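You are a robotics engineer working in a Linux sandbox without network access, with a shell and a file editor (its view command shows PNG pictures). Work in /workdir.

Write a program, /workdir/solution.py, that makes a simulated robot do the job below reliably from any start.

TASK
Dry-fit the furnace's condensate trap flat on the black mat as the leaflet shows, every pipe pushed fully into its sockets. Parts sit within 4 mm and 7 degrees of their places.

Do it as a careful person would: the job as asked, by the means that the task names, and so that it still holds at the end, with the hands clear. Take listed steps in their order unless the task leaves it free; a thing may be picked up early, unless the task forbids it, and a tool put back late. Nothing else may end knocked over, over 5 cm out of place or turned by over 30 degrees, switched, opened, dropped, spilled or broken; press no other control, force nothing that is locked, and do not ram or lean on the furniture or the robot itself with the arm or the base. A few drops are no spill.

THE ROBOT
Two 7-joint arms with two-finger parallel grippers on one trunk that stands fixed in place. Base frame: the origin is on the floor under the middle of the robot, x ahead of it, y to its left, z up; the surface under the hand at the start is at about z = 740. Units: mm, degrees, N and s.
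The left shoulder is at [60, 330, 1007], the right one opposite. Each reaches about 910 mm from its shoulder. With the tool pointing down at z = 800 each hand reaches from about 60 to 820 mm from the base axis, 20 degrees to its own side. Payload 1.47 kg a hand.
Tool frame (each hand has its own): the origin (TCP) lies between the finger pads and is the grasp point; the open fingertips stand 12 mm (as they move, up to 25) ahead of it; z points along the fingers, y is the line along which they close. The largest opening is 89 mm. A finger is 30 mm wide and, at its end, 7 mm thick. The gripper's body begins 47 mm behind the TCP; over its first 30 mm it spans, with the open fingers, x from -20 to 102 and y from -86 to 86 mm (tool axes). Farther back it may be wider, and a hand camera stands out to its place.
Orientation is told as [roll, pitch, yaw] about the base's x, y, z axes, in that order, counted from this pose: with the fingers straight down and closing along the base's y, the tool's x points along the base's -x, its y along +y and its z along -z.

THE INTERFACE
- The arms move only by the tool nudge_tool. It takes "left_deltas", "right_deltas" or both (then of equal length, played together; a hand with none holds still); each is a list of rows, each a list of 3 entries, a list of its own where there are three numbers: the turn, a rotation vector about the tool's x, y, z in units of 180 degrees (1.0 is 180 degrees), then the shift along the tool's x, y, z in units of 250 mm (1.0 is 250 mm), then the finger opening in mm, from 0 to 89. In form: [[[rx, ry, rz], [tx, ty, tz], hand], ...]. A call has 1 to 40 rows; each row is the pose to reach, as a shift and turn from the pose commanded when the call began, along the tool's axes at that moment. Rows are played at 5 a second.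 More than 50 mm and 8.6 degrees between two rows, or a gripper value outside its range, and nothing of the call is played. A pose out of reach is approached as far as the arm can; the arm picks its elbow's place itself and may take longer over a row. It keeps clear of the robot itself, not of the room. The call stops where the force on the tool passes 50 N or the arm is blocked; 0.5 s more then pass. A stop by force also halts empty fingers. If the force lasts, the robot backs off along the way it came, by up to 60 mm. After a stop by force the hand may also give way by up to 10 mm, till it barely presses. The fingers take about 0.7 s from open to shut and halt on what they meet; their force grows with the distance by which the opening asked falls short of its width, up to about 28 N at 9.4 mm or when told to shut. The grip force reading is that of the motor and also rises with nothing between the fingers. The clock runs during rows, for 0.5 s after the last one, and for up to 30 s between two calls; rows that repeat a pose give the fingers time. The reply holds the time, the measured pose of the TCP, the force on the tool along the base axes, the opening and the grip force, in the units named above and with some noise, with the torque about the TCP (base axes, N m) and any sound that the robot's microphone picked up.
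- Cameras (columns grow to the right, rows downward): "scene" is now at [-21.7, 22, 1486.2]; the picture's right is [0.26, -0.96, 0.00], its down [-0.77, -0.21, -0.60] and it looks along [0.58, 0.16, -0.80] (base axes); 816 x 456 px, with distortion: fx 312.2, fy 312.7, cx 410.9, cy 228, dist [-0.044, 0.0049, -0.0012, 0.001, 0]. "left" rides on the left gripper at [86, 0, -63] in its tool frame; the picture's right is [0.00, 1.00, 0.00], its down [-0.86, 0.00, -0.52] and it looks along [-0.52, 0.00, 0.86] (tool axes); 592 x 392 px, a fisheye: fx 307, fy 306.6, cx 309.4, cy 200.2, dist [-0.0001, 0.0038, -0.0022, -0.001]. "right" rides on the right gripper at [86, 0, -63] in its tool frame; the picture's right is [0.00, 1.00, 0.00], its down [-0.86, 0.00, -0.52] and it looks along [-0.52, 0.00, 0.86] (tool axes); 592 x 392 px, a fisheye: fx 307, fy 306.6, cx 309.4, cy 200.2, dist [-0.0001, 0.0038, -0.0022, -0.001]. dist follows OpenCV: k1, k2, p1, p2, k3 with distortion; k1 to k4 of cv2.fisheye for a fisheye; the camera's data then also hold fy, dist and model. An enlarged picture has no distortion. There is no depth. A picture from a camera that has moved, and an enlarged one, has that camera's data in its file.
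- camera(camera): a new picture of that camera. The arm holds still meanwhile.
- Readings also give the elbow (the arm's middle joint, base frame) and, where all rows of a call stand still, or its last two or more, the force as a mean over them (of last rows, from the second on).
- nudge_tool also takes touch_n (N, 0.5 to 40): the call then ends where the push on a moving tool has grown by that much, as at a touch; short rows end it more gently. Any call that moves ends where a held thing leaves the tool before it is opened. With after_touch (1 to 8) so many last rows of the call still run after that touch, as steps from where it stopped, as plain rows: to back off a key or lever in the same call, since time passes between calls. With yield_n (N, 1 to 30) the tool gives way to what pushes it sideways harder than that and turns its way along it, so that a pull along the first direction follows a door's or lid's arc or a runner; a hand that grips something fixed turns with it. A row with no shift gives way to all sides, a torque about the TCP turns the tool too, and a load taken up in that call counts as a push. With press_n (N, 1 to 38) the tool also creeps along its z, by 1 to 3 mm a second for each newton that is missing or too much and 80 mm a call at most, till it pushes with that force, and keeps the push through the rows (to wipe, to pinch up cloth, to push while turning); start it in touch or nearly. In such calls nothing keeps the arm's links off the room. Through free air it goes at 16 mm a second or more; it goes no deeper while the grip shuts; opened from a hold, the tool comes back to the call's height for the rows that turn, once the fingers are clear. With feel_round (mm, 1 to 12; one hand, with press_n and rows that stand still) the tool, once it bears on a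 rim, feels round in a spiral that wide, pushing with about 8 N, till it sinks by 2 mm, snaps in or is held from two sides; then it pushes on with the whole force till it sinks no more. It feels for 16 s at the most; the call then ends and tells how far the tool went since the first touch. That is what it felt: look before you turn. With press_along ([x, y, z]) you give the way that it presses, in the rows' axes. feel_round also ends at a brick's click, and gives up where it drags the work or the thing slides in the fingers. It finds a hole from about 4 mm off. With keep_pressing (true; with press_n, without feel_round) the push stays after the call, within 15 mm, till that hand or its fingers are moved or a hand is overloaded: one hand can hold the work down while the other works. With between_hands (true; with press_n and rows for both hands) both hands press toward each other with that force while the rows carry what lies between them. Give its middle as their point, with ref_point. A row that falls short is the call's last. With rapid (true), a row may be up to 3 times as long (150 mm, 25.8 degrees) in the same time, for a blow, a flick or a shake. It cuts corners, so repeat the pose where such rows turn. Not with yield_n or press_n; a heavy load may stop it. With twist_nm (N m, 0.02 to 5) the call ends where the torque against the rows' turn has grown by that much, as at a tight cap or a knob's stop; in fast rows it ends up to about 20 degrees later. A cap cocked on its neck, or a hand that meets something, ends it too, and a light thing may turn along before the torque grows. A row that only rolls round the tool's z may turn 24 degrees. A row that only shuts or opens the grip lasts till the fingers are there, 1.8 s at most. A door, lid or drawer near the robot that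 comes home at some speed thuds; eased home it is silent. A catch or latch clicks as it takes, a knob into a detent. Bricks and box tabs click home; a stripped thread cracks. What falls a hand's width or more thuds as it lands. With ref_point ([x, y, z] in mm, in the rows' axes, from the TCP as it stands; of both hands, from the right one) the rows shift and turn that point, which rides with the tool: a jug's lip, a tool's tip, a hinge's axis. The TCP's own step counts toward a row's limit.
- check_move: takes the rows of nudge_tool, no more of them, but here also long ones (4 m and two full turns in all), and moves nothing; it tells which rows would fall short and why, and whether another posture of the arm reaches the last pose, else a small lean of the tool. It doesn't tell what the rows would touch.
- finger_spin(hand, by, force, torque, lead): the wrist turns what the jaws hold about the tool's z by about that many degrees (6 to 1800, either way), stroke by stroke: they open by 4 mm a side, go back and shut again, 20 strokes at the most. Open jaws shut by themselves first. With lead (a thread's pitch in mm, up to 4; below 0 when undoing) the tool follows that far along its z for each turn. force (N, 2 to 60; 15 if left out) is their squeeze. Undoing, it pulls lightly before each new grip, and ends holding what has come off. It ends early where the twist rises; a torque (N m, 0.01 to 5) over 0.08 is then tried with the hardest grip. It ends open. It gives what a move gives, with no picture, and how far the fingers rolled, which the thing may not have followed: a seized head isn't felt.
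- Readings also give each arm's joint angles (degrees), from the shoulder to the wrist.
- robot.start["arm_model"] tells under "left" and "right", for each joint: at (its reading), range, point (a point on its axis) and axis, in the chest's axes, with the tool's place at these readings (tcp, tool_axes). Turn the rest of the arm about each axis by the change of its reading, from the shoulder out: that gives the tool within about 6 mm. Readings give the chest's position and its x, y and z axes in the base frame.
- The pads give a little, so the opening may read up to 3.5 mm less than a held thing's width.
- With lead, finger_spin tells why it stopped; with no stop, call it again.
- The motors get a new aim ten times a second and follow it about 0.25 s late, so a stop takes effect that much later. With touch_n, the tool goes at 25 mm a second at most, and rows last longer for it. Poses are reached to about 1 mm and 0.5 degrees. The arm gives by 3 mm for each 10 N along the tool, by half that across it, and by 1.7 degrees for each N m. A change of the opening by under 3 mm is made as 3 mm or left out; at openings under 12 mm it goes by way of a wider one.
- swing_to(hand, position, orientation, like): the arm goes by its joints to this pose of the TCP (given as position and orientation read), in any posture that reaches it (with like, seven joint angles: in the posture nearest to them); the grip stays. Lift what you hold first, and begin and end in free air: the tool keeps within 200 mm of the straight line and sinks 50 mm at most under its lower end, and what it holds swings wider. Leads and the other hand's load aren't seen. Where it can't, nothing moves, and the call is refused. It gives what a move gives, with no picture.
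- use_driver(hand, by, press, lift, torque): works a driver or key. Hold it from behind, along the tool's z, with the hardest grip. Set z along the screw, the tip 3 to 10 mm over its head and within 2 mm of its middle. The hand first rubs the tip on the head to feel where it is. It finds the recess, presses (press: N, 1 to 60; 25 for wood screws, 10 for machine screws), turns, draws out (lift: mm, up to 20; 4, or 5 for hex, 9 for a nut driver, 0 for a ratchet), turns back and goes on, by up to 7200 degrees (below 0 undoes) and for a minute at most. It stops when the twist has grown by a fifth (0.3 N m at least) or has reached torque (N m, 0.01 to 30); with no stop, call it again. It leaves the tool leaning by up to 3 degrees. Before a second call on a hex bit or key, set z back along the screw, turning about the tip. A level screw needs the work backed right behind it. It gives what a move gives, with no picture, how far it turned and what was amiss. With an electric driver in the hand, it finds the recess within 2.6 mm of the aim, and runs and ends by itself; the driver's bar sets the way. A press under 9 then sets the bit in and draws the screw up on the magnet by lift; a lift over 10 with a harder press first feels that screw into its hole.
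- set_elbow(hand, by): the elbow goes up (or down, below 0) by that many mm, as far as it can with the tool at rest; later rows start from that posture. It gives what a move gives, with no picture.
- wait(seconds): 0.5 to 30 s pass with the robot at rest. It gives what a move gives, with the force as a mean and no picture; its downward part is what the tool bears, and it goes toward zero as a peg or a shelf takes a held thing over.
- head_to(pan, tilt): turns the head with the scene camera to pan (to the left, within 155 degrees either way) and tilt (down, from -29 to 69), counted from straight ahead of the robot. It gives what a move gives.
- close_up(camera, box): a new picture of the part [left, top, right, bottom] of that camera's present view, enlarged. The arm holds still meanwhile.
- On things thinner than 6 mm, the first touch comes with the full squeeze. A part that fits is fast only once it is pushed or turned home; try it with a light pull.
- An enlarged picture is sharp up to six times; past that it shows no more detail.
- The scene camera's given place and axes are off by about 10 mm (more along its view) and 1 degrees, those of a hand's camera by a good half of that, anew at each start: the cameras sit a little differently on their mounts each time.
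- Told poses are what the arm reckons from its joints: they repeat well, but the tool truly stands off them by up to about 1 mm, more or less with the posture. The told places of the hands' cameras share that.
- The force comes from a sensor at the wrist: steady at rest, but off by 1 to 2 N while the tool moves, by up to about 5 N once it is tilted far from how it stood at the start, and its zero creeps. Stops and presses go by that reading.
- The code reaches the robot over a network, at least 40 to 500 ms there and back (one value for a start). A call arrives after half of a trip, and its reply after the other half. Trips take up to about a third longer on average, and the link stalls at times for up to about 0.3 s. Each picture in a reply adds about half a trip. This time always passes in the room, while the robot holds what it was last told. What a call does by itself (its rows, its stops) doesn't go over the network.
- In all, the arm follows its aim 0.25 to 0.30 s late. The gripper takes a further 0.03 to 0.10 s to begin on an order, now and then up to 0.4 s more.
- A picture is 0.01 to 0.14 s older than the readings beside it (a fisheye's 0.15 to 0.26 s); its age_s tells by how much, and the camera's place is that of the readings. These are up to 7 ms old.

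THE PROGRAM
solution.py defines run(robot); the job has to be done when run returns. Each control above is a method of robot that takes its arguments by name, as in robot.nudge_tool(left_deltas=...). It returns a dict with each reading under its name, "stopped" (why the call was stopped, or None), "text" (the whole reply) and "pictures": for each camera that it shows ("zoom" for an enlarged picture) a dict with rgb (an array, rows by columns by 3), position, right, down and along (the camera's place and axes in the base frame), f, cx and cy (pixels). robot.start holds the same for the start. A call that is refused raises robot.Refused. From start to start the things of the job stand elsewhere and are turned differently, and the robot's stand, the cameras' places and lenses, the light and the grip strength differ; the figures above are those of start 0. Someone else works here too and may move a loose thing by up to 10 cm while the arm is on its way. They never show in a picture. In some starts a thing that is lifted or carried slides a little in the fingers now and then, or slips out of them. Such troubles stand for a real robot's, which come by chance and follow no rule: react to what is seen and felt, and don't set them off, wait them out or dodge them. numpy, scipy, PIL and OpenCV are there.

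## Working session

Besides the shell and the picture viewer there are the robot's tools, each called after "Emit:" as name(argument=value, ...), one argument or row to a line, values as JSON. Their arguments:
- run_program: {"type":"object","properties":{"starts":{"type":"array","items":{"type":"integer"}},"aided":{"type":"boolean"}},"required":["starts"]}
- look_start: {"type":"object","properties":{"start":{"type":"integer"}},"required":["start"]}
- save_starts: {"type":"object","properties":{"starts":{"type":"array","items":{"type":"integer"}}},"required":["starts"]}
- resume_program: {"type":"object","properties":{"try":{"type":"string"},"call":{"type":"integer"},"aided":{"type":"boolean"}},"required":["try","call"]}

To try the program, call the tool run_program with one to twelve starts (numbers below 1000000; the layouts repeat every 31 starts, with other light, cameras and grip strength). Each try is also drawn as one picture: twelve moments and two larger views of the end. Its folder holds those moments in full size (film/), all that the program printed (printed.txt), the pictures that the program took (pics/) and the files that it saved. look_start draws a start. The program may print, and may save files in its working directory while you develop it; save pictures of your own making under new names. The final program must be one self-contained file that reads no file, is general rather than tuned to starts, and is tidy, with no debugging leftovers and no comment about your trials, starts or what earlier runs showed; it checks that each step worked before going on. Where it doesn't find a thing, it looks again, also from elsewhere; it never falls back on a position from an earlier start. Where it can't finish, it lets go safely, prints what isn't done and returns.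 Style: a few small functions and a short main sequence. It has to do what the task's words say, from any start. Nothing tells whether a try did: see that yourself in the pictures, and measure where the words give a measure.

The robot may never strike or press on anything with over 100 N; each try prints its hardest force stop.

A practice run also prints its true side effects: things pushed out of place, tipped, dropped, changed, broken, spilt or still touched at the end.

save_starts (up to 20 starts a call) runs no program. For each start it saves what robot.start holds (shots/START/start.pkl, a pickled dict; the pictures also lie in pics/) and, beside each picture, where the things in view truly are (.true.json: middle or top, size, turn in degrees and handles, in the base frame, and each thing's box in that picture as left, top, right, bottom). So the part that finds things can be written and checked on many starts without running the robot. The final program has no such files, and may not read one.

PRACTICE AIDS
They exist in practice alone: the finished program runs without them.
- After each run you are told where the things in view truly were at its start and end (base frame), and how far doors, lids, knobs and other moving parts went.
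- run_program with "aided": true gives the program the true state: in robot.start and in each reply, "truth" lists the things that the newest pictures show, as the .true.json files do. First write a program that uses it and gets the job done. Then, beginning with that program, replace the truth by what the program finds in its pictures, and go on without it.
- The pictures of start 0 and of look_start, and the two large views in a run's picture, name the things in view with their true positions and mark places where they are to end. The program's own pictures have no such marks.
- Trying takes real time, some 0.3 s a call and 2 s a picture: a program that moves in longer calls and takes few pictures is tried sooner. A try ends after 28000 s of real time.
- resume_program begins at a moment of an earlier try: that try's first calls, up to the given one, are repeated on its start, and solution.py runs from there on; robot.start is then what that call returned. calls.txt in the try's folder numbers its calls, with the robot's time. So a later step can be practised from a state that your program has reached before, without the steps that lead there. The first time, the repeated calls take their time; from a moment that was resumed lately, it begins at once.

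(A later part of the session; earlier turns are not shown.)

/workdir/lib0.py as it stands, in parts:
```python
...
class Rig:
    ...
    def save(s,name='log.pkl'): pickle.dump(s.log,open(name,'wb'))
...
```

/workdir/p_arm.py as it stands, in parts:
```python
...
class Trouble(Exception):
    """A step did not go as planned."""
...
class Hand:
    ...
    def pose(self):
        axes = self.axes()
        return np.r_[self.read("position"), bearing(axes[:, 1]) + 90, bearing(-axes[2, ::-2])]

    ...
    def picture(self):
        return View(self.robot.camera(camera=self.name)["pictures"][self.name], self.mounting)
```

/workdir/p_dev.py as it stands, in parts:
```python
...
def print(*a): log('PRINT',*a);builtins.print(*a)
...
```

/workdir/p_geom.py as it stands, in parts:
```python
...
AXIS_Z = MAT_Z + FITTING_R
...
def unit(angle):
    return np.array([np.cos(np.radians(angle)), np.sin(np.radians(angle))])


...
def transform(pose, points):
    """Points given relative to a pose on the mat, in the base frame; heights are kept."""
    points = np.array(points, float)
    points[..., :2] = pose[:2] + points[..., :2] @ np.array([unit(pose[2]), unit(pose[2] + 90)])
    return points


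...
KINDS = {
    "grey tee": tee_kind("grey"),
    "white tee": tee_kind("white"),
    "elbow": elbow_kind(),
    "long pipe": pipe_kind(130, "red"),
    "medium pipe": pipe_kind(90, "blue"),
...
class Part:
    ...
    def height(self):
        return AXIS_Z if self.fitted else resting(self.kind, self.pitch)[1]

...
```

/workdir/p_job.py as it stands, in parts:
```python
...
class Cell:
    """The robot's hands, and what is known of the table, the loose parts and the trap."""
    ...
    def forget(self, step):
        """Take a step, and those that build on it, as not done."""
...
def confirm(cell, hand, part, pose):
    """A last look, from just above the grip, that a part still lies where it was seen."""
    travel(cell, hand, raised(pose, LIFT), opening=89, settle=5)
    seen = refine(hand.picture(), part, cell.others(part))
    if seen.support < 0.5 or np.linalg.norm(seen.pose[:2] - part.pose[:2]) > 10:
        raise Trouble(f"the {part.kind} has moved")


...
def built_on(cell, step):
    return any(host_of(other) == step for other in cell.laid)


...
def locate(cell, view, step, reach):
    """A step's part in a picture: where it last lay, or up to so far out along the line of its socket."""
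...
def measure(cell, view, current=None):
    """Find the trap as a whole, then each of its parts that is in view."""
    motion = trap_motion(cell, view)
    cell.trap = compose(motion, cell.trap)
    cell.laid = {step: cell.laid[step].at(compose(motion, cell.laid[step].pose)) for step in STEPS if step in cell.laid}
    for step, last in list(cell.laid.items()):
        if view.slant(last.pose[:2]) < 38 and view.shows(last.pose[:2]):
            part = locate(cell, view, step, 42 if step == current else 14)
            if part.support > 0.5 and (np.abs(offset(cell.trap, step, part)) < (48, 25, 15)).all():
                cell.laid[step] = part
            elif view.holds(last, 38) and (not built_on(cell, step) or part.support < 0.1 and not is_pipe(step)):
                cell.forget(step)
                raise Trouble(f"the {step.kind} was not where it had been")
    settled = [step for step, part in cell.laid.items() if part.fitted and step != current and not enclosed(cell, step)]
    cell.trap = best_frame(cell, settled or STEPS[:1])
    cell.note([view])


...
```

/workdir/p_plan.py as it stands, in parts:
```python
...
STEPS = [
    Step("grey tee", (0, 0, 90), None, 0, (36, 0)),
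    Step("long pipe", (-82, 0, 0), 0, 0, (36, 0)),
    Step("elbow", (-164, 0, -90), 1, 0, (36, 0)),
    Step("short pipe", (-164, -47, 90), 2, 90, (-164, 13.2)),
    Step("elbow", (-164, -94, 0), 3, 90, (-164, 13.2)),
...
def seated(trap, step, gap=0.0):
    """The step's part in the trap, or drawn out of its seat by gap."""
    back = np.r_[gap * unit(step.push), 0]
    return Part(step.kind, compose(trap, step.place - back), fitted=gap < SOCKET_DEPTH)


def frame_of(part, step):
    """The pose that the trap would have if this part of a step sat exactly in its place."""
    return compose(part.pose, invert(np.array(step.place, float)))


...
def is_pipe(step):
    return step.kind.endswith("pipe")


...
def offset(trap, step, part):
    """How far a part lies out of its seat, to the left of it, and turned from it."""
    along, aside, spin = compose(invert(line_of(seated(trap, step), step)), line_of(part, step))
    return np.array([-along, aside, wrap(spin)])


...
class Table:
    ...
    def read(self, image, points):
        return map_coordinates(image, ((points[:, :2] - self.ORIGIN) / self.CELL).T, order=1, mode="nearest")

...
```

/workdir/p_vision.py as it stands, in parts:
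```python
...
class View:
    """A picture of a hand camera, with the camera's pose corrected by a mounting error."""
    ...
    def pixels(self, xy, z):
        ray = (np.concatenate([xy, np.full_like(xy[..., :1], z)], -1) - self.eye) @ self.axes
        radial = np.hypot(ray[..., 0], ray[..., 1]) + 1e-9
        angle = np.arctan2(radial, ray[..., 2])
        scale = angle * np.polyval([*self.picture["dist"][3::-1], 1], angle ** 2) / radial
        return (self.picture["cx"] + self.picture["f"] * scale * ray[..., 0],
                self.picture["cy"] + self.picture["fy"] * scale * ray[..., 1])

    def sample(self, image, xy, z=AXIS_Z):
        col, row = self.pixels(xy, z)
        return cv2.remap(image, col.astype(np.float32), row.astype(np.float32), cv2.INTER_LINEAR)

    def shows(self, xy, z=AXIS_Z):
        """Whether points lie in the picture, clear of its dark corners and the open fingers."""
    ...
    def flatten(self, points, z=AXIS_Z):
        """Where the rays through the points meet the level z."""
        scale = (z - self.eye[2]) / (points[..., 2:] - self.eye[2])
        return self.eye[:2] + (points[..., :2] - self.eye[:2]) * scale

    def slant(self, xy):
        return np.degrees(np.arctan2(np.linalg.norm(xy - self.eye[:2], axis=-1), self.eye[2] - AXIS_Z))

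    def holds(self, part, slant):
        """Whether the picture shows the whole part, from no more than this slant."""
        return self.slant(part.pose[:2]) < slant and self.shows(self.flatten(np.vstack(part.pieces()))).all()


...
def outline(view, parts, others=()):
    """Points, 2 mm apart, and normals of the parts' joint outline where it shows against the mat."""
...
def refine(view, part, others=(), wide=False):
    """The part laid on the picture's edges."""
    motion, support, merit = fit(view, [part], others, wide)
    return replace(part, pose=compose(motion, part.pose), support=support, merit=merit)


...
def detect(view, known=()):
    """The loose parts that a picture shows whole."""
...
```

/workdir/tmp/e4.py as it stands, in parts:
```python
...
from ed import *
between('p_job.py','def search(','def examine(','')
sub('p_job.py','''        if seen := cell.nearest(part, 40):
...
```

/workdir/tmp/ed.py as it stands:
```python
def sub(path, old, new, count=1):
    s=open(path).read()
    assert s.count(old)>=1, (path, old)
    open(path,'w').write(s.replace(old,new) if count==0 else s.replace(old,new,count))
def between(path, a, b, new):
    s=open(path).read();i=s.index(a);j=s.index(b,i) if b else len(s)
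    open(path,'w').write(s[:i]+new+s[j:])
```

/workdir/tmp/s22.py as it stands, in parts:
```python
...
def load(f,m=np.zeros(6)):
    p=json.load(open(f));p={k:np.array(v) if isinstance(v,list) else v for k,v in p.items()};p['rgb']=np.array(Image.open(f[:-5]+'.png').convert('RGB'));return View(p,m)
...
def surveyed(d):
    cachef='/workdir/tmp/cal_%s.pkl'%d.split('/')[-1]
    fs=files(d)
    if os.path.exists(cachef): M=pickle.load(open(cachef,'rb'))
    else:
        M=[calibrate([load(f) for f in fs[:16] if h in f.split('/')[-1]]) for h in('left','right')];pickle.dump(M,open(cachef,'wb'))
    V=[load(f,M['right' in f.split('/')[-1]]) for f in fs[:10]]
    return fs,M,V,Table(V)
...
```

```bash
cd /workdir; ls runs/036_start53/pics | wc -l; ls runs/036_start53 runs/036_start53/film
```

```text
754
runs/036_start53:
calls.txt
film
film.png
pics
printed.txt
solution.py

runs/036_start53/film:
00_0s.png
01_86s.png
02_196s.png
03_388s.png
04_601s.png
05_921s.png
06_1260s.png
07_1549s.png
08_1905s.png
09_2625s.png
10_3226s.png
11_3964s.png
```

View /workdir/runs/036_start53/film.png

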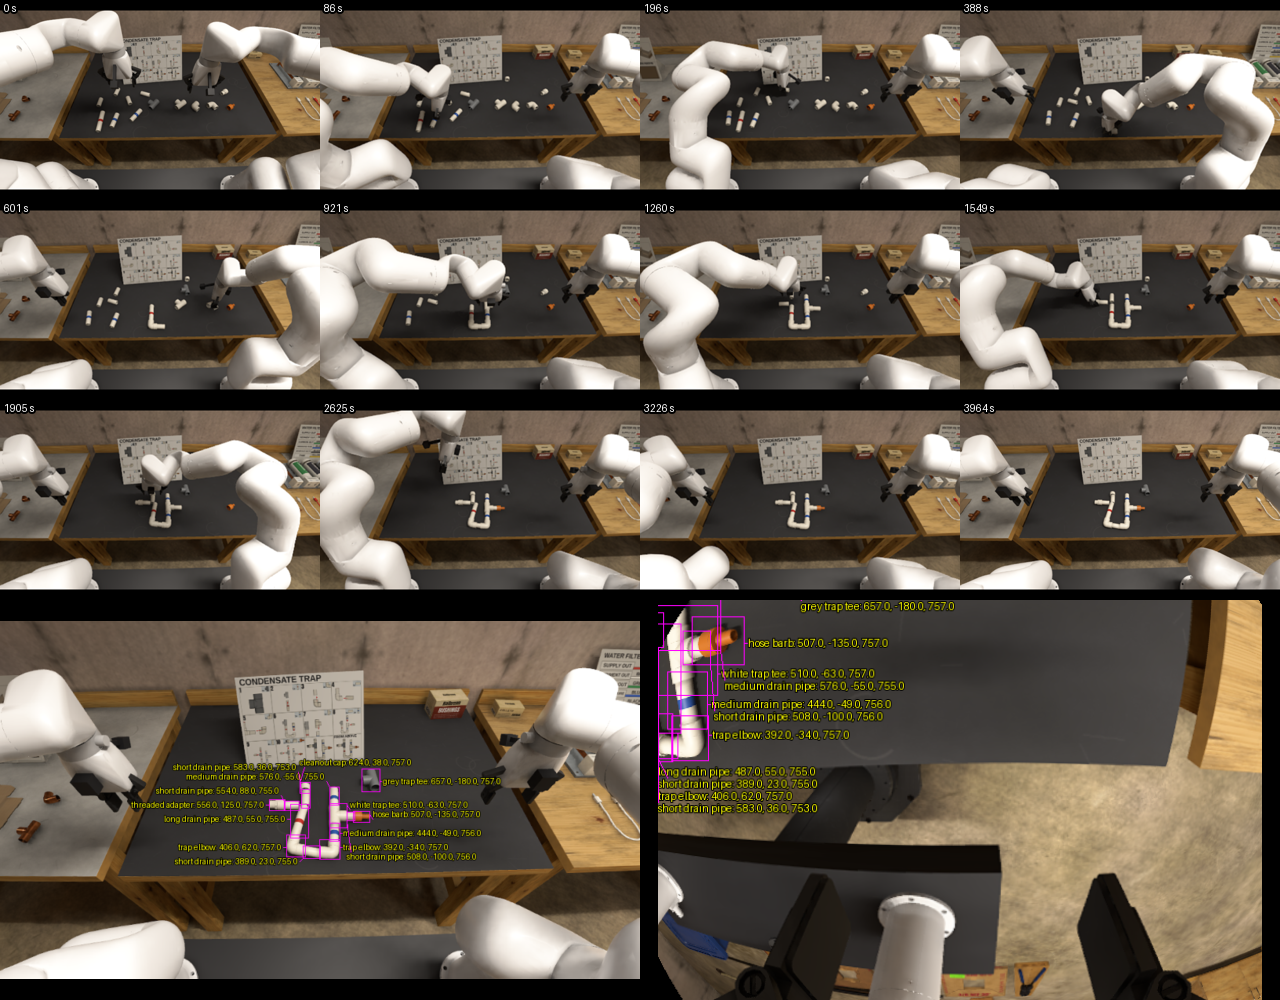

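View /workdir/runs/036_start149/film.png

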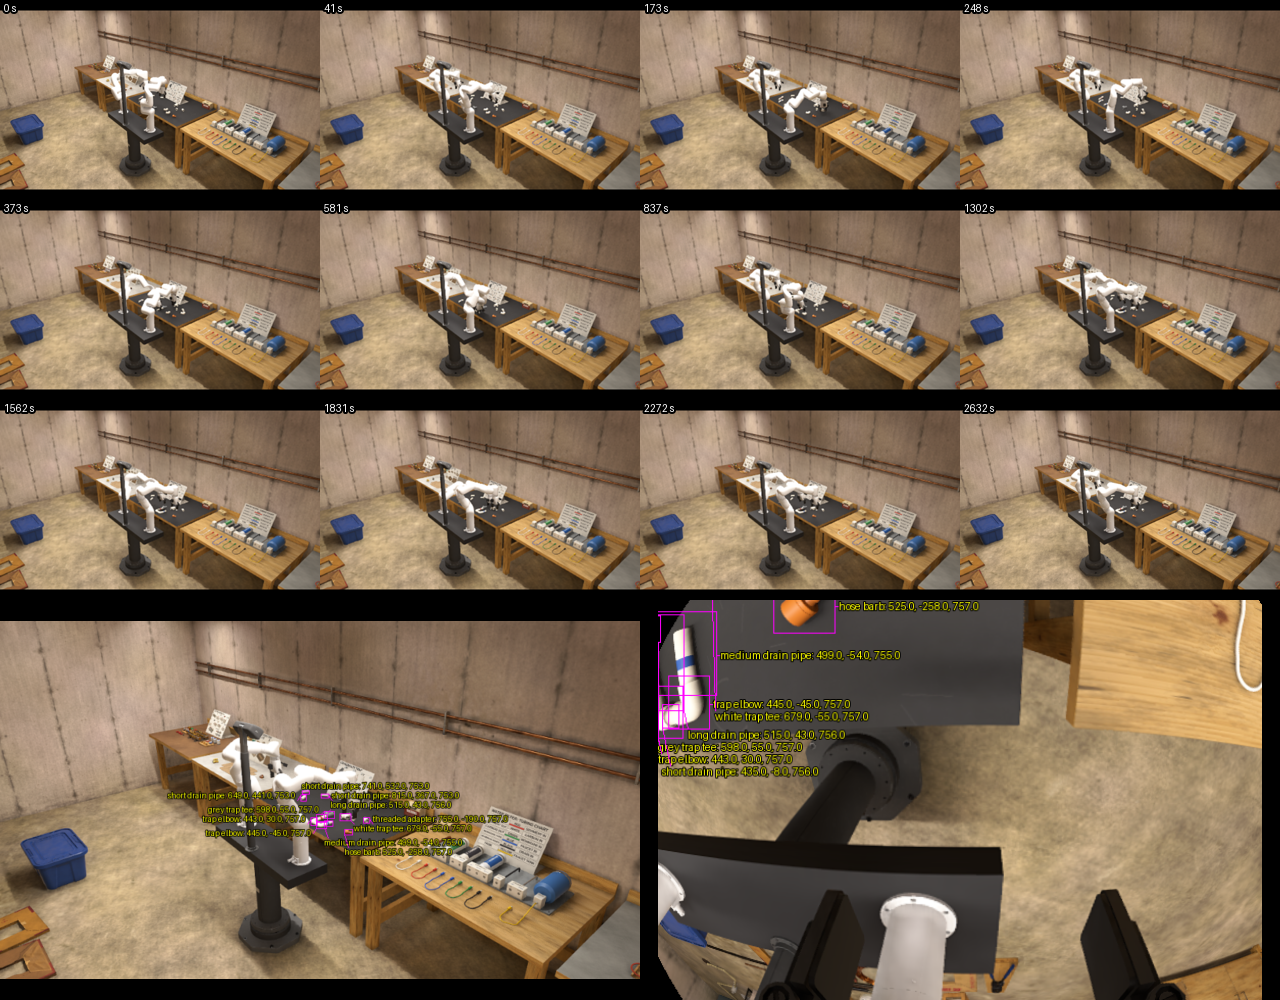

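```bash
cd /workdir; cat > tmp/sheet.py <<'E'
"""sheet.py RUN FROM TO [cols]: contact sheet of a run's pictures"""
import sys,glob,re,json
from PIL import Image,ImageDraw
d='/workdir/runs/'+sys.argv[1];a,b=int(sys.argv[2]),int(sys.argv[3]);cols=int(sys.argv[4]) if len(sys.argv)>4 else 5
fs=sorted((f for f in glob.glob(d+'/pics/*.png') if 'scene' not in f),key=lambda f:int(f.split('/')[-1].split('_')[0]))
fs=[f for f in fs if a<=int(f.split('/')[-1].split('_')[0])<=b]
w=1500//cols;h=w*392//592;S=Image.new('RGB',(w*cols,h*((len(fs)+cols-1)//cols)))
for i,f in enumerate(fs):
    im=Image.open(f).convert('RGB').resize((w,h));p=json.load(open(f[:-4]+'.json'))['position']
    ImageDraw.Draw(im).text((3,3),f.split('/')[-1][:-4]+' %d %d %d'%tuple(p),fill=(255,255,0));S.paste(im,(i%cols*w,i//cols*h))
S.save('/workdir/tmp/m.png');print(len(fs))
E
python3 tmp/sheet.py 036_start53 56 330 6
```

```text
33
```

View /workdir/tmp/m.png

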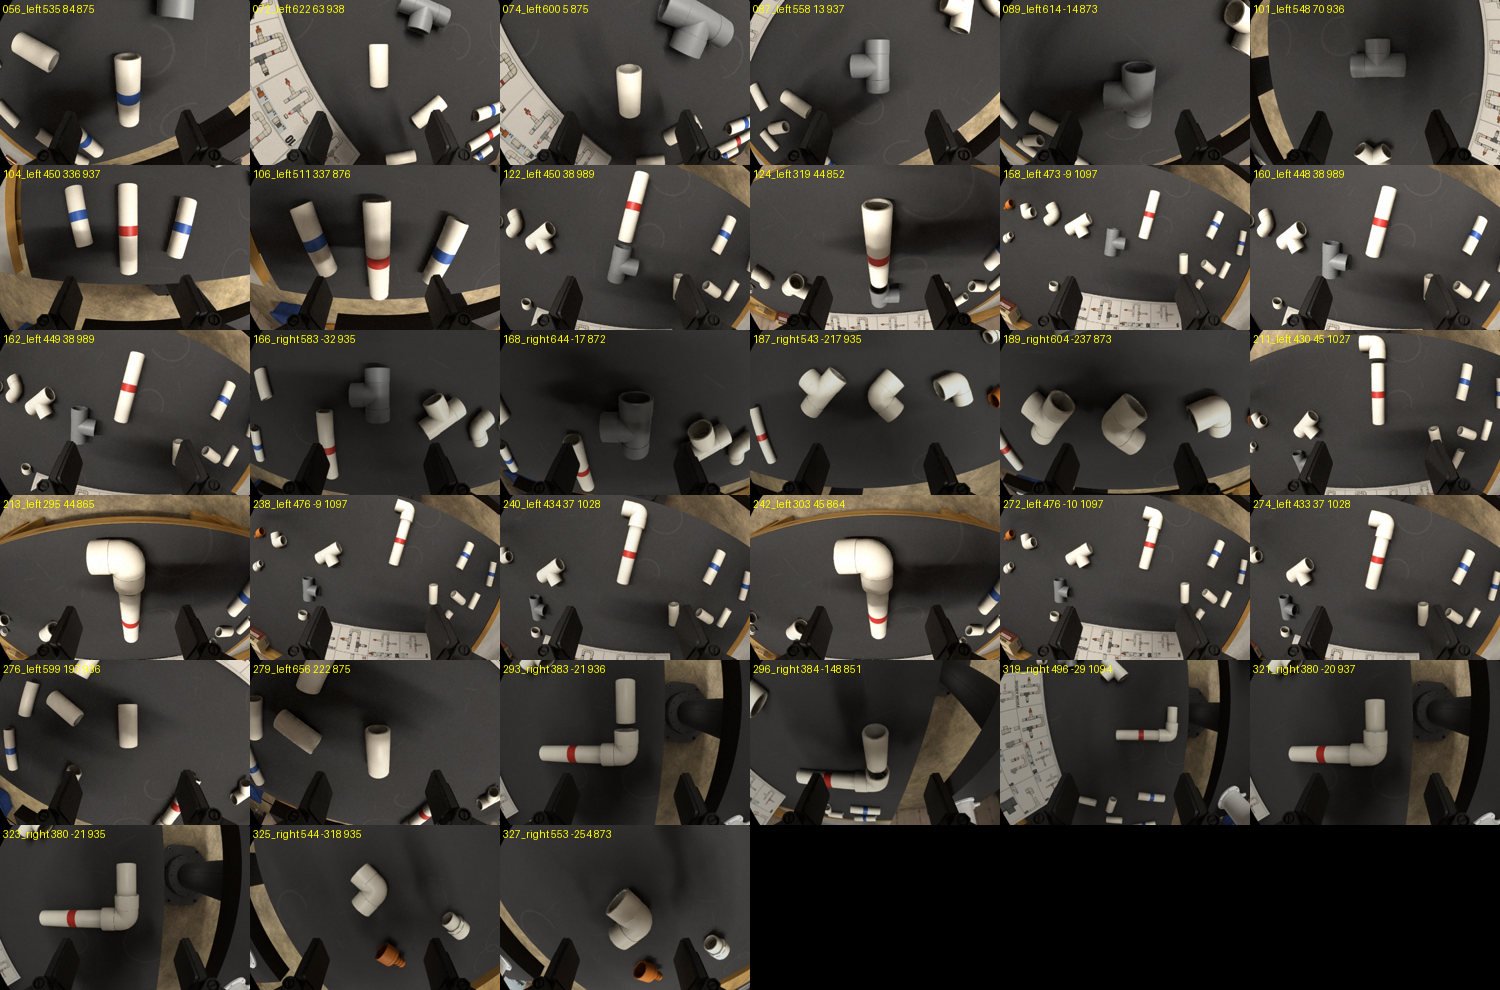

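```bash
cd /workdir; ls runs/036_start149/pics/*.png | sed 's/.*\///;s/.png//' | sort -n | tail -16 | tr '\n' ' '; python3 tmp/sheet.py 036_start149 455 560 6
```

```text
1020_right 1022_right 1026_left 1028_left 1031_left 1033_left 1035_left 1037_left 1039_left 1043_right 1045_right 1047_right 1049_right 1051_right 1055_left 1057_left 14
```

View /workdir/tmp/m.png

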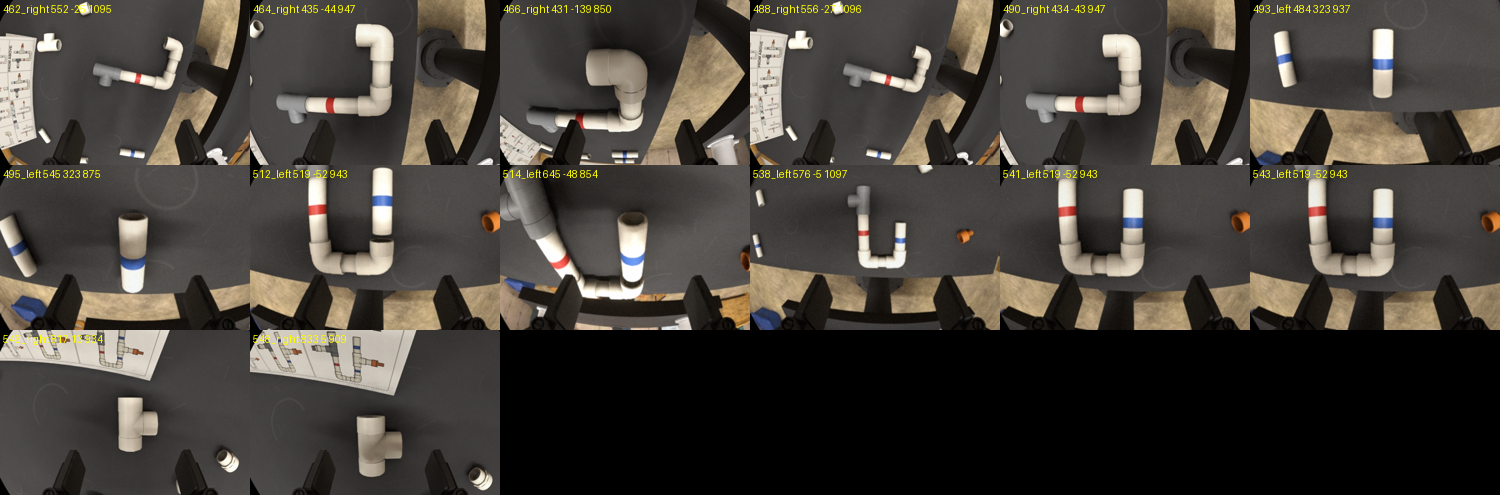

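```bash
cd /workdir; python3 - <<'E'
from PIL import Image
d='/workdir/runs/036_start149/pics/'
S=Image.new('RGB',(1184,392));S.paste(Image.open(d+'1055_left.png'),(0,0));S.paste(Image.open(d+'1057_left.png'),(592,0));S.save('/workdir/tmp/m.png')
E
cat > tmp/s149.py <<'E'
exec(open('/workdir/tmp/s22.py').read().split("if __name__")[0])
d='/workdir/runs/036_start149'
fs,M,V,T=surveyed(d);print(M)
for f in fs[-2:]: 
    v=load(f,M[0]);print(f[-14:],v.eye,[(p.kind,p.pose,p.pitch,round(float(p.support),2)) for p in detect(v)])
a,b=(load(f,M[0]) for f in fs[-2:])
p=[p for p in detect(a) if p.kind=='white tee'][0]
r=refine(b,p);print(r,b.slant(p.pose[:2]),b.holds(p,90))
im=cv2.resize(b.picture['rgb'],None,fx=2,fy=2)
for q,c in((p,(255,0,0)),(r,(0,255,0))):
    pts,_=outline(b,[q]);C,R=b.pixels(pts,AXIS_Z)
    for x,y in zip(C,R): cv2.circle(im,(int(2*x),int(2*y)),1,c,-1)
Image.fromarray(np.hstack([cv2.resize(a.picture['rgb'],(592,784))[:, :0],im])).save('m2.png')
E
OMP_NUM_THREADS=1 python3 tmp/s149.py
```

```text
[array([-0.9,  2.6, 12.4, -0.4, -0.6, -0.4]), array([ 1.1, -7.9, -1.4, -0.4,  0. ,  0.2])]
1055_left.json [540.5 -50.7 992.4] [('elbow', array([437.3, -56.3,   1.8]), 0, 0.84), ('short pipe', array([514.8, -53.7,   1.8]), 0, 0.86), ('short pipe', array([532.6,  43.9,   2.1]), 0, 0.86)]
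1057_left.json [709.  -47.4 866.8] [('cap', array([ 702. , -111.9,   28.7]), 0, 1.0), ('cap', array([675. , -69.1,  72.3]), 0, 0.73), ('cap', array([659.7, -39.5, 342. ]), 0, 0.7)]Traceback (most recent call last):
  File "/workdir/tmp/s149.py", line 7, in <module>
    p=[p for p in detect(a) if p.kind=='white tee'][0]
      ~~~~~~~~~~~~~~~~~~~~~~~~~~~~~~~~~~~~~~~~~~~~~^^^
IndexError: list index out of range
```

View /workdir/tmp/m2.png

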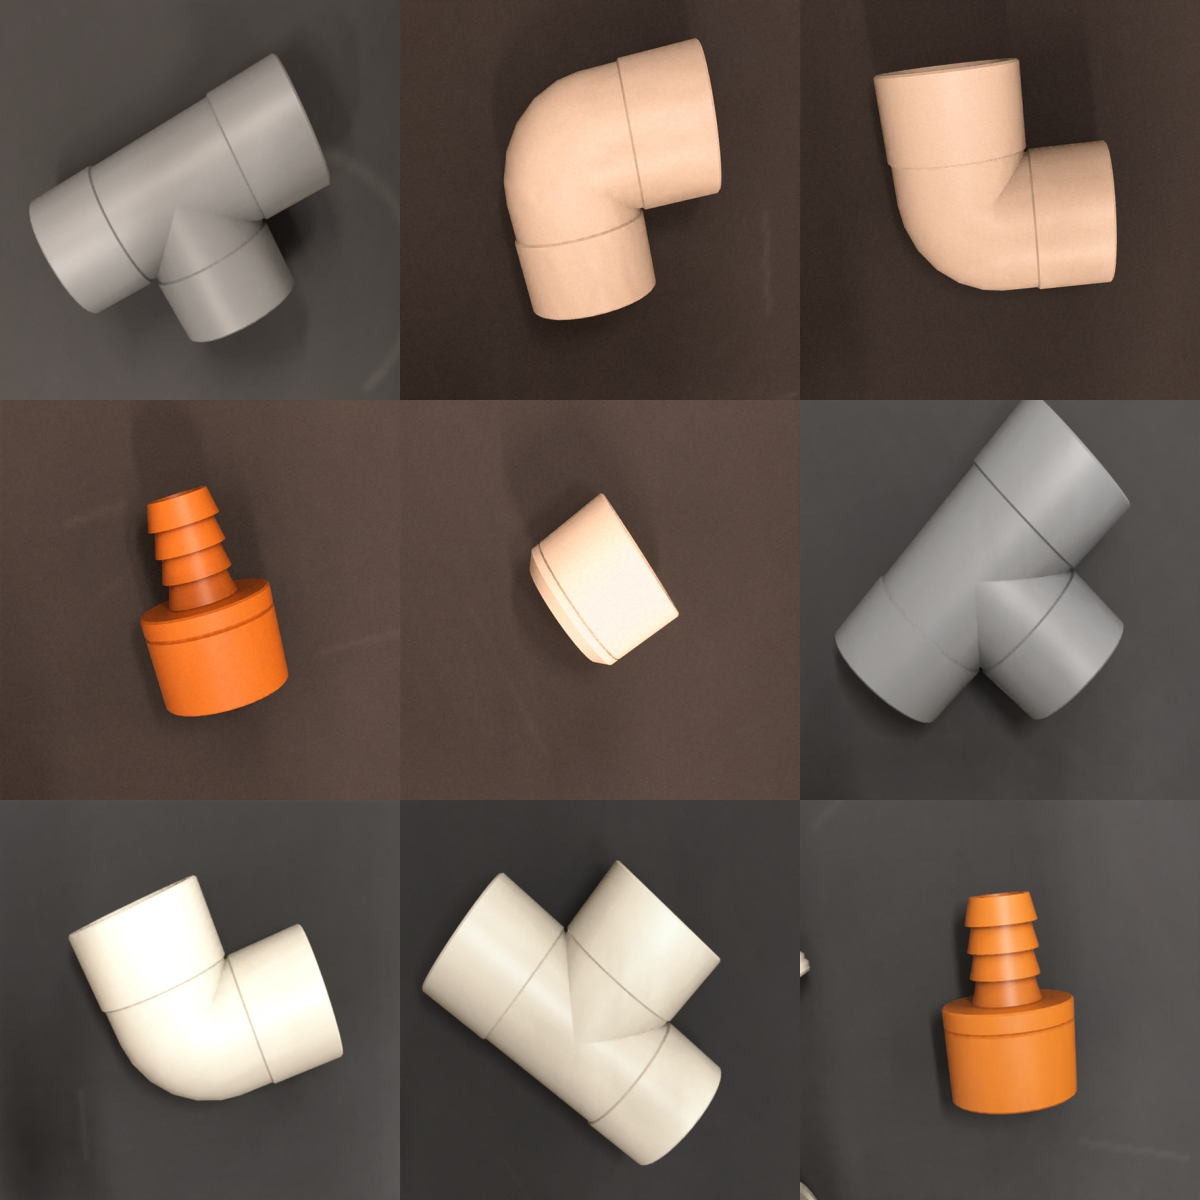

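View /workdir/tmp/m.png

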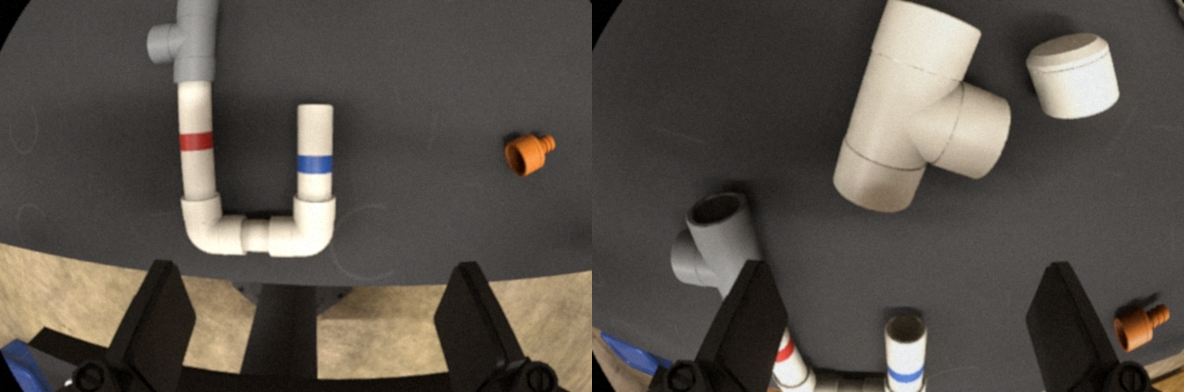

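```bash
cd /workdir; python3 tmp/sheet.py 036_start149 555 640 6; cp tmp/m.png tmp/m3.png; python3 - <<'E'
from PIL import Image
d='/workdir/runs/036_start149/pics/'
S=Image.new('RGB',(1184,392));S.paste(Image.open(d+'1055_left.png'),(0,0));S.paste(Image.open(d+'1057_left.png'),(592,0));S.save('/workdir/tmp/m.png')
E
```

```text
31
```

View /workdir/tmp/m3.png

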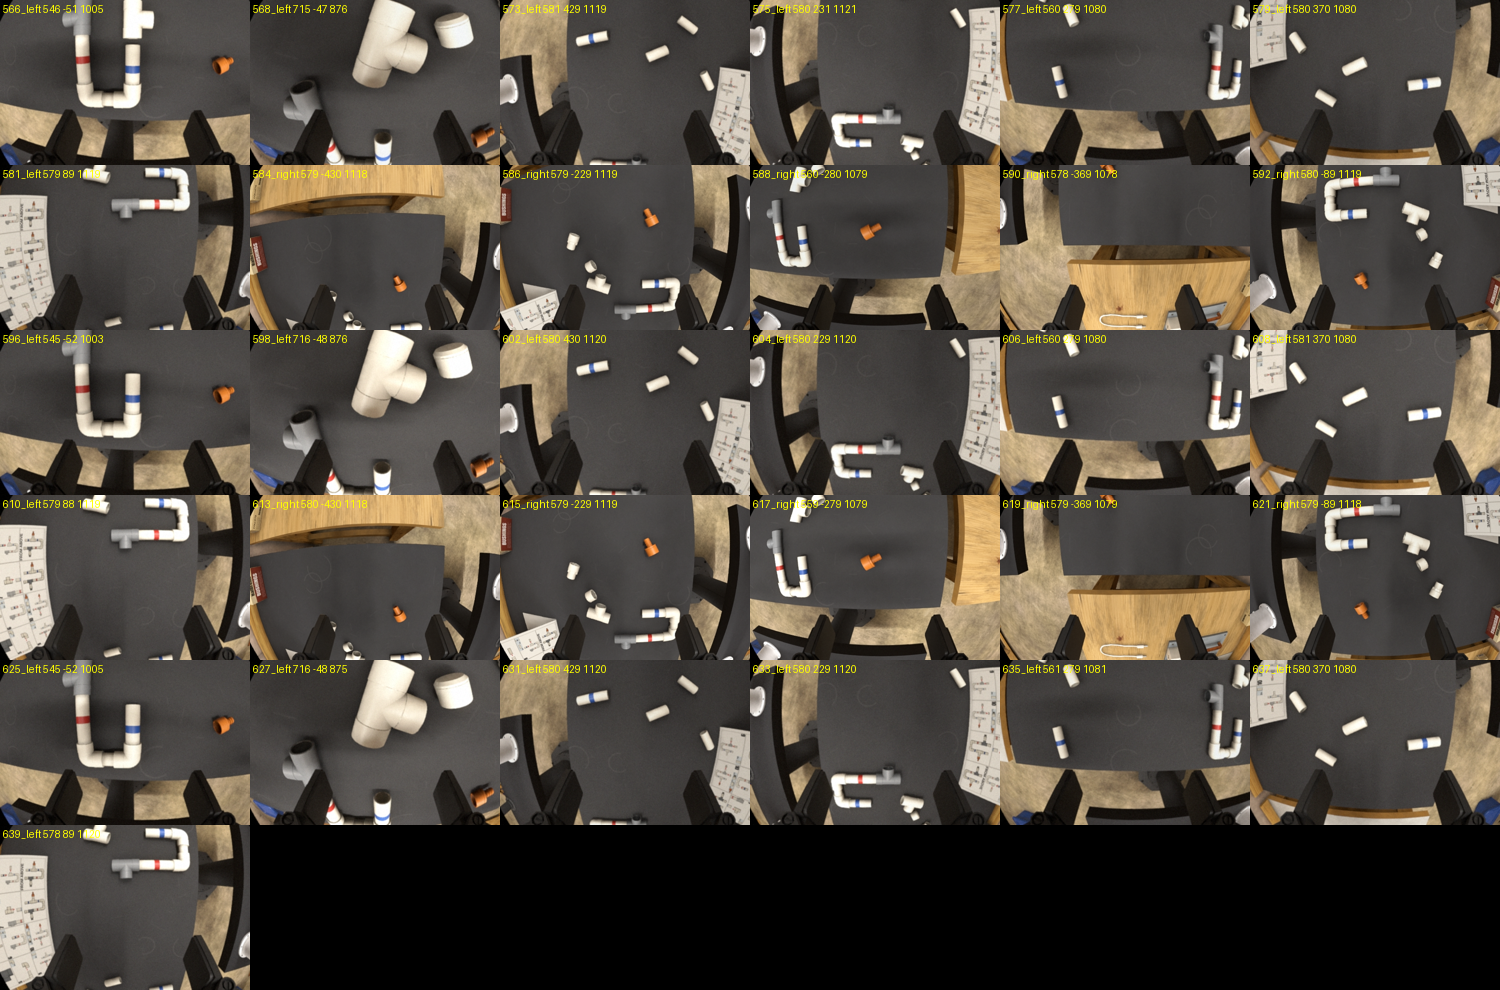

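```bash
cd /workdir; python3 - <<'E'
exec(open('/workdir/tmp/ed.py').read())
between('p_vision.py','def colour_of','    if blue > 1.5','''def tint(view, part):
    """How many times lighter than the mat a part's top is at its middle, where the pipes have their bands."""
    middle = 4 * (part.kind == "elbow")
    spots = transform(part.pose, [(middle + x, middle + y, 0) for x in (-2, 0, 2) for y in (-3, 0, 3)])
    spots[:, 2] = part.height() + KINDS[part.kind].radius
    top = np.median(view.sample(view.rgb, view.flatten(spots)[None])[0], axis=0)
    around = part.pose[:2] + np.array([r * unit(a) for r in (50, 65) for a in range(0, 360, 10)])
    mat = view.sample(view.rgb, around[None])[0][view.shows(around)]
    return top / np.percentile(mat, 40, axis=0)


def colour_of(view, part):
    red, green, blue = tint(view, part)
''')
E
cat > tmp/bare.py <<'E'
exec(open('/workdir/tmp/s22.py').read().split("if __name__")[0])
import collections
R=collections.defaultdict(list)
for d in sorted(glob.glob('/workdir/runs/03[123]_start*'))[int(sys.argv[1])::2]:
    for e in pickle.load(open(d+'/views.pkl','rb')):
        if not e['laid'] or not e['truth']: continue
        v=None
        for i,pose,fitted in e['laid']:
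            if np.linalg.norm(pose[:2]-e['picture']['position'][:2])>0.8*(e['picture']['position'][2]-AXIS_Z): continue
            v=v or View(e['picture'],e['mounting']);p=Part(STEPS[i].kind,pose,fitted)
            if not(v.slant(pose[:2])<38 and v.shows(pose[:2])): continue
            key=p.kind.split()[0] if p.kind.endswith('pipe') or 'tee' in p.kind else p.kind
            dist=min([np.linalg.norm(np.array(t['centre'][:2])-pose[:2]) for t in e['truth'] if key in t['name']] or [999])
            top=bool(v.shows(v.flatten(np.r_[pose[:2],p.height()+KINDS[p.kind].radius])))
            R[p.kind].append((float(tint(v,p).max()),round(float(dist)),d[-12:],e['n'],i,top))
pickle.dump(R,open('/workdir/tmp/bare%s.pkl'%sys.argv[1],'wb'))
E
export OMP_NUM_THREADS=1; time (python3 tmp/bare.py 0 & python3 tmp/bare.py 1; wait); python3 - <<'E'
import pickle,numpy as np
A,B=(pickle.load(open('/workdir/tmp/bare%d.pkl'%i,'rb')) for i in(0,1))
for k in A:
    r=sorted(A[k]+B[k]);near=[x for x in r if x[1]<17]
    print(k,len(r),'present: lowest',[(round(x[0],2),)+x[1:] for x in near[:5]],'\n    away:',[(round(x[0],2),x[1],x[5]) for x in r if x[1]>=30][:12])
E
```

```text
grey tee 1903 present: lowest [(0.0, 9, '/032_start65', 318, 0, False), (0.0, 9, '/033_start67', 415, 0, False), (0.0, 9, '/033_start73', 360, 0, False), (0.0, 10, '/031_start34', 401, 0, False), (0.0, 10, '/031_start34', 427, 0, False)] 
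    away: []
long pipe 1865 present: lowest [(2.82, 2, 's/031_start1', 129, 1, True), (2.83, 2, '/031_start35', 733, 1, True), (2.84, 1, '/031_start35', 804, 1, False), (2.86, 2, '/031_start35', 93, 1, True), (2.88, 3, '/031_start36', 168, 1, True)] 
    away: [(0.98, 51, True), (1.01, 76, True), (3.58, 56, True)]
elbow 2512 present: lowest [(2.89, 14, '/031_start35', 660, 4, True), (2.95, 13, '/032_start71', 859, 4, True), (2.96, 12, '/032_start71', 963, 4, True), (2.98, 14, '/032_start71', 1010, 4, True), (2.99, 13, '/032_start71', 349, 4, True)] 
    away: []
short pipe 4077 present: lowest [(2.02, 1, '/033_start63', 436, 3, True), (2.07, 2, '/033_start63', 434, 3, True), (2.1, 0, '/033_start63', 399, 3, True), (2.2, 2, '/031_start14', 485, 3, True), (2.24, 2, '/031_start14', 483, 3, True)] 
    away: []
medium pipe 2227 present: lowest [(0.0, 1, '/033_start71', 872, 8, False), (0.0, 1, '/033_start71', 897, 8, False), (0.0, 1, '/033_start71', 925, 8, False), (2.03, 1, '/032_start31', 938, 5, False), (2.03, 2, '/032_start71', 1088, 8, False)] 
    away: []
white tee 1098 present: lowest [(3.09, 10, '/032_start71', 611, 6, True), (3.23, 9, '/033_start71', 897, 6, True), (3.25, 10, '/032_start71', 663, 6, True), (3.25, 10, 's/031_start1', 523, 6, True), (3.29, 10, '/032_start71', 637, 6, True)] 
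    away: []
adapter 702 present: lowest [(0.0, 10, 's/031_start1', 936, 11, False), (3.34, 10, '/031_start14', 926, 11, True), (3.39, 11, '/033_start96', 988, 11, True), (3.42, 10, '/031_start14', 849, 11, True), (3.45, 12, '/032_start32', 803, 11, True)] 
    away: []
cap 393 present: lowest [(0.0, 2, '/033_start64', 802, 12, False), (1.47, 10, '/033_start64', 779, 12, False), (2.42, 3, '/032_start42', 844, 12, False), (2.72, 3, '/033_start76', 1054, 12, True), (3.05, 1, 's/031_start1', 988, 12, True)] 
    away: []
barb 256 present: lowest [(2.64, 15, '/031_start35', 1009, 13, True), (2.74, 12, '/032_start42', 975, 13, True), (2.86, 15, '/032_start42', 947, 13, True), (2.86, 12, '/032_start71', 1192, 13, True), (2.87, 12, '/032_start42', 970, 13, True)] 
    away: []
real	0m28.791s
user	0m52.540s
sys	0m2.429s
```

```bash
cd /workdir; python3 - <<'E'
import pickle,numpy as np
A,B=(pickle.load(open('/workdir/tmp/bare%d.pkl'%i,'rb')) for i in(0,1))
for k in A:
    r=sorted(x for x in A[k]+B[k] if x[5])
    print(k,len(r),[(round(x[0],2),)+x[1:5] for x in r[:(10 if 'grey' in k else 4)]])
E
cat > tmp/s53.py <<'E'
exec(open('/workdir/tmp/s22.py').read().split("if __name__")[0])
d='/workdir/runs/036_start53'
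fs,M,V,T=surveyed(d)
pic=lambda n:[load(f,M['right' in f.split('/')[-1]]) for f in fs if f.split('/')[-1].startswith('%03d_'%n)][0]
tee=[p for p in detect(pic(101)) if p.kind=='grey tee'][0];print(tee)
c=Cell.__new__(Cell);c.table=T;c.trap=frame_of(tee,STEPS[0]);c.laid={s:seated(c.trap,s) for s in STEPS[:2]};c.loose=[];c.todo=STEPS[1:]
for n in(158,160,162):
    v=pic(n)
    try: measure(c,v,STEPS[1])
    except Trouble as t: print(n,'TROUBLE',t);break
    g=c.laid[STEPS[0]];print(n,c.trap,'G',g.pose,'support %.2f'%locate(c,v,STEPS[0],14).support,'holds',v.holds(g,38),'tint',tint(v,g),'L',offset(c.trap,STEPS[1],c.laid[STEPS[1]]))
d='/workdir/runs/036_start149'
fs,M,V,T=surveyed(d)
for n in(566,568,596,598):
    v=pic(n);p=Part('white tee',np.array([591.5,-51,-88.]));print(n,v.slant(p.pose[:2]),v.shows(p.pose[:2]),v.holds(p,38),v.shows(v.flatten(np.r_[p.pose[:2],773.])),tint(v,p),refine(v,p))
E
OMP_NUM_THREADS=1 python3 tmp/s53.py
```

```text
grey tee 1885 [(1.77, 10, '/032_start71', 691, 0), (1.83, 9, '/031_start14', 926, 0), (1.84, 11, '/032_start71', 611, 0), (1.84, 10, '/032_start71', 637, 0), (1.86, 9, '/032_start71', 533, 0), (1.86, 10, '/032_start71', 663, 0), (1.87, 10, '/032_start71', 585, 0), (1.87, 8, '/033_start71', 548, 0), (1.88, 10, '/033_start69', 183, 0), (1.89, 10, '/032_start71', 559, 0)]
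long pipe 1783 [(0.98, 51, '/031_start11', 104, 1), (1.01, 76, '/033_start63', 122, 1), (2.82, 2, 's/031_start1', 129, 1), (2.83, 2, '/031_start35', 733, 1)]
elbow 2379 [(2.89, 14, '/031_start35', 660, 4), (2.95, 13, '/032_start71', 859, 4), (2.96, 12, '/032_start71', 963, 4), (2.98, 14, '/032_start71', 1010, 4)]
short pipe 4064 [(2.02, 1, '/033_start63', 436, 3), (2.07, 2, '/033_start63', 434, 3), (2.1, 0, '/033_start63', 399, 3), (2.2, 2, '/031_start14', 485, 3)]
medium pipe 2154 [(2.19, 3, 's/031_start1', 833, 8), (2.2, 2, 's/031_start1', 883, 8), (2.21, 1, 's/031_start1', 860, 8), (2.26, 1, '/031_start14', 955, 8)]
white tee 1098 [(3.09, 10, '/032_start71', 611, 6), (3.23, 9, '/033_start71', 897, 6), (3.25, 10, '/032_start71', 663, 6), (3.25, 10, 's/031_start1', 523, 6)]
adapter 688 [(3.34, 10, '/031_start14', 926, 11), (3.39, 11, '/033_start96', 988, 11), (3.42, 10, '/031_start14', 849, 11), (3.45, 12, '/032_start32', 803, 11)]
cap 375 [(2.72, 3, '/033_start76', 1054, 12), (3.05, 1, 's/031_start1', 988, 12), (3.11, 13, '/033_start64', 781, 12), (3.25, 1, 's/031_start1', 1002, 12)]
barb 252 [(1.4, 17, '/033_start67', 1009, 13), (2.64, 15, '/031_start35', 1009, 13), (2.74, 12, '/032_start42', 975, 13), (2.86, 15, '/032_start42', 947, 13)]
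Part(kind='grey tee', pose=array([548.3,  45.3,  90.2]), fitted=False, pitch=0, support=np.float64(0.9612403100775194), merit=np.float64(257.95947012546117))
158 [548.2  45.2   0.2] G [548.2  45.2  90.2] support 0.20 holds True tint [1.1 1.1 1.1] L [0. 0. 0.]
160 [548.3  45.5   0.3] G [548.3  45.5  90.3] support 0.15 holds True tint [1.1 1.1 1.1] L [-0.  0.  0.]
162 [548.4  45.6   0.2] G [548.4  45.6  90.2] support 0.19 holds True tint [1.1 1.1 1.1] L [-0.  0.  0.]
566 12.213512468100388 True False True [3.5 3.7 3.9] Part(kind='white tee', pose=array([592.8, -50.8, -88.5]), fitted=False, pitch=0, support=np.float64(0.9814814814814815), merit=np.float64(233.61487306219004))
568 46.337195678292105 True False True [0.6 0.6 0.6] Part(kind='white tee', pose=array([589.1, -51.4, -87.7]), fitted=False, pitch=0, support=np.float64(0.02666666666666667), merit=np.float64(-546.4611465982454))
596 12.542928294678843 True False True [1.1 1.1 1.1] Part(kind='white tee', pose=array([588. , -50.7, -88.1]), fitted=False, pitch=0, support=np.float64(0.08256880733944955), merit=np.float64(-352.1209420414607))
598 46.36468590978411 True False True [0.7 0.7 0.7] Part(kind='white tee', pose=array([588. , -50.5, -86.3]), fitted=False, pitch=0, support=np.float64(0.03355704697986577), merit=np.float64(-537.3280331216498))
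```

```bash
cd /workdir; python3 - <<'E'
exec(open('/workdir/tmp/ed.py').read())
between('p_vision.py','def tint','def colour_of','''def crown(view, part):
    """Where the view sees a patch of a part's top at its middle, which is where the pipes have their bands."""
    middle = 4 * (part.kind == "elbow")
    spots = transform(part.pose, [(middle + x, middle + y, 0) for x in (-2, 0, 2) for y in (-3, 0, 3)])
    spots[:, 2] = part.height() + KINDS[part.kind].radius
    return view.flatten(spots)


def tint(view, part):
    """How many times lighter than the mat a part's crown is in red, green and blue."""
    around = part.pose[:2] + np.array([r * unit(a) for r in (50, 65) for a in range(0, 360, 10)])
    mat = view.sample(view.rgb, around[None])[0][view.shows(around)]
    return np.median(view.sample(view.rgb, crown(view, part)[None])[0], axis=0) / np.percentile(mat, 40, axis=0)


def is_gone(view, part):
    """Whether the picture shows the bare mat where a part should be."""
    return view.shows(crown(view, part)).all() and tint(view, part).max() < 1.35


''')
sub('p_job.py','elif view.holds(last, 38) and (not built_on(cell, step) or part.support < 0.1 and not is_pipe(step)):','elif is_gone(view, last) or view.holds(last, 38) and not built_on(cell, step):')
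sub('p_job.py','''> 10:
        raise Trouble(f"the {part.kind} has moved")''','''> 10:
        for step in [step for step, laid in cell.laid.items() if laid is part and not part.fitted]:
            cell.forget(step)
        raise Trouble(f"the {part.kind} has moved")''')
E
OMP_NUM_THREADS=1 python3 tmp/s53.py | cut -c1-150
python3 - <<'E'
import glob,json,re
for d in sorted(glob.glob('/workdir/runs/036_start*')):
    n=[]
    for f in glob.glob(d+'/pics/*_left.json'):
        p=json.load(open(f))['position']
        if abs(p[0]-580)<12 and abs(p[1]-430)<12 and abs(p[2]-1120)<12: n.append(int(f.split('/')[-1].split('_')[0]))
    print(d.split('/')[-1],'overviews',sorted(n))
E
```

```text
Part(kind='grey tee', pose=array([548.3,  45.3,  90.2]), fitted=False, pitch=0, support=np.float64(0.9612403100775194), merit=np.float64(257.959470125
158 TROUBLE the grey tee was not where it had been
566 12.213512468100388 True False True [3.5 3.7 3.9] Part(kind='white tee', pose=array([592.8, -50.8, -88.5]), fitted=False, pitch=0, support=np.float
568 46.337195678292105 True False True [0.6 0.6 0.6] Part(kind='white tee', pose=array([589.1, -51.4, -87.7]), fitted=False, pitch=0, support=np.float
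596 12.542928294678843 True False True [1.1 1.1 1.1] Part(kind='white tee', pose=array([588. , -50.7, -88.1]), fitted=False, pitch=0, support=np.float
598 46.36468590978411 True False True [0.7 0.7 0.7] Part(kind='white tee', pose=array([588. , -50.5, -86.3]), fitted=False, pitch=0, support=np.float6
036_start100 overviews [8, 106, 662, 957]
036_start102 overviews [8, 506, 535, 731, 965, 1143]
036_start104 overviews [8, 781]
036_start105 overviews [8, 259, 539, 739]
036_start131 overviews [8, 78]
036_start149 overviews [8, 102, 322, 377, 573, 602, 631, 659, 688, 717, 745, 774, 803, 832, 860, 889, 918, 946, 974, 1003, 1031]
036_start28 overviews [8, 89, 296]
036_start29 overviews [8]
036_start30 overviews [8, 111, 196, 279, 369, 858, 938, 1110, 1423]
036_start53 overviews [7, 911, 1147, 1179, 1212, 1245, 1278, 1310, 1343, 1376, 1409, 1441, 1474, 1508, 1541, 1575, 1609, 1643, 1679, 1714]
036_start84 overviews [8, 300, 736, 920, 978, 1154]
036_start94 overviews [8, 302, 615]
```

```bash
cd /workdir; python3 - <<'E'
import glob,json
from PIL import Image,ImageDraw
d='/workdir/runs/036_start30'
fs=sorted((f for f in glob.glob(d+'/pics/*.png') if 'scene' not in f),key=lambda f:int(f.split('/')[-1].split('_')[0]))
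num=lambda f:int(f.split('/')[-1].split('_')[0])
rows=[]
for n in [111,196,279,369,858,938,1110,1423]:
    i=[k for k,f in enumerate(fs) if num(f)==n][0];rows.append(fs[i-2:i]+[fs[j] for j in range(i+10,i+12)])
w=375;h=248;S=Image.new('RGB',(w*4,h*8))
for r,row in enumerate(rows):
  for c,f in enumerate(row):
    im=Image.open(f).convert('RGB').resize((w,h));p=json.load(open(f[:-4]+'.json'))['position']
    ImageDraw.Draw(im).text((3,3),f.split('/')[-1][:-4]+' %d %d %d'%tuple(p),fill=(255,255,0));S.paste(im,(c*w,r*h))
S.resize((1200,1587)).save('/workdir/tmp/m.png')
E
sed -n '95,102p' runs/036_start30/calls.txt
```

```text
95 267.8 s camera
96 271.9 s nudge_tool
97 272.0 s camera
98 275.1 s nudge_tool
99 275.1 s camera
100 278.6 s nudge_tool
101 282.8 s nudge_tool
102 282.9 s camera
```

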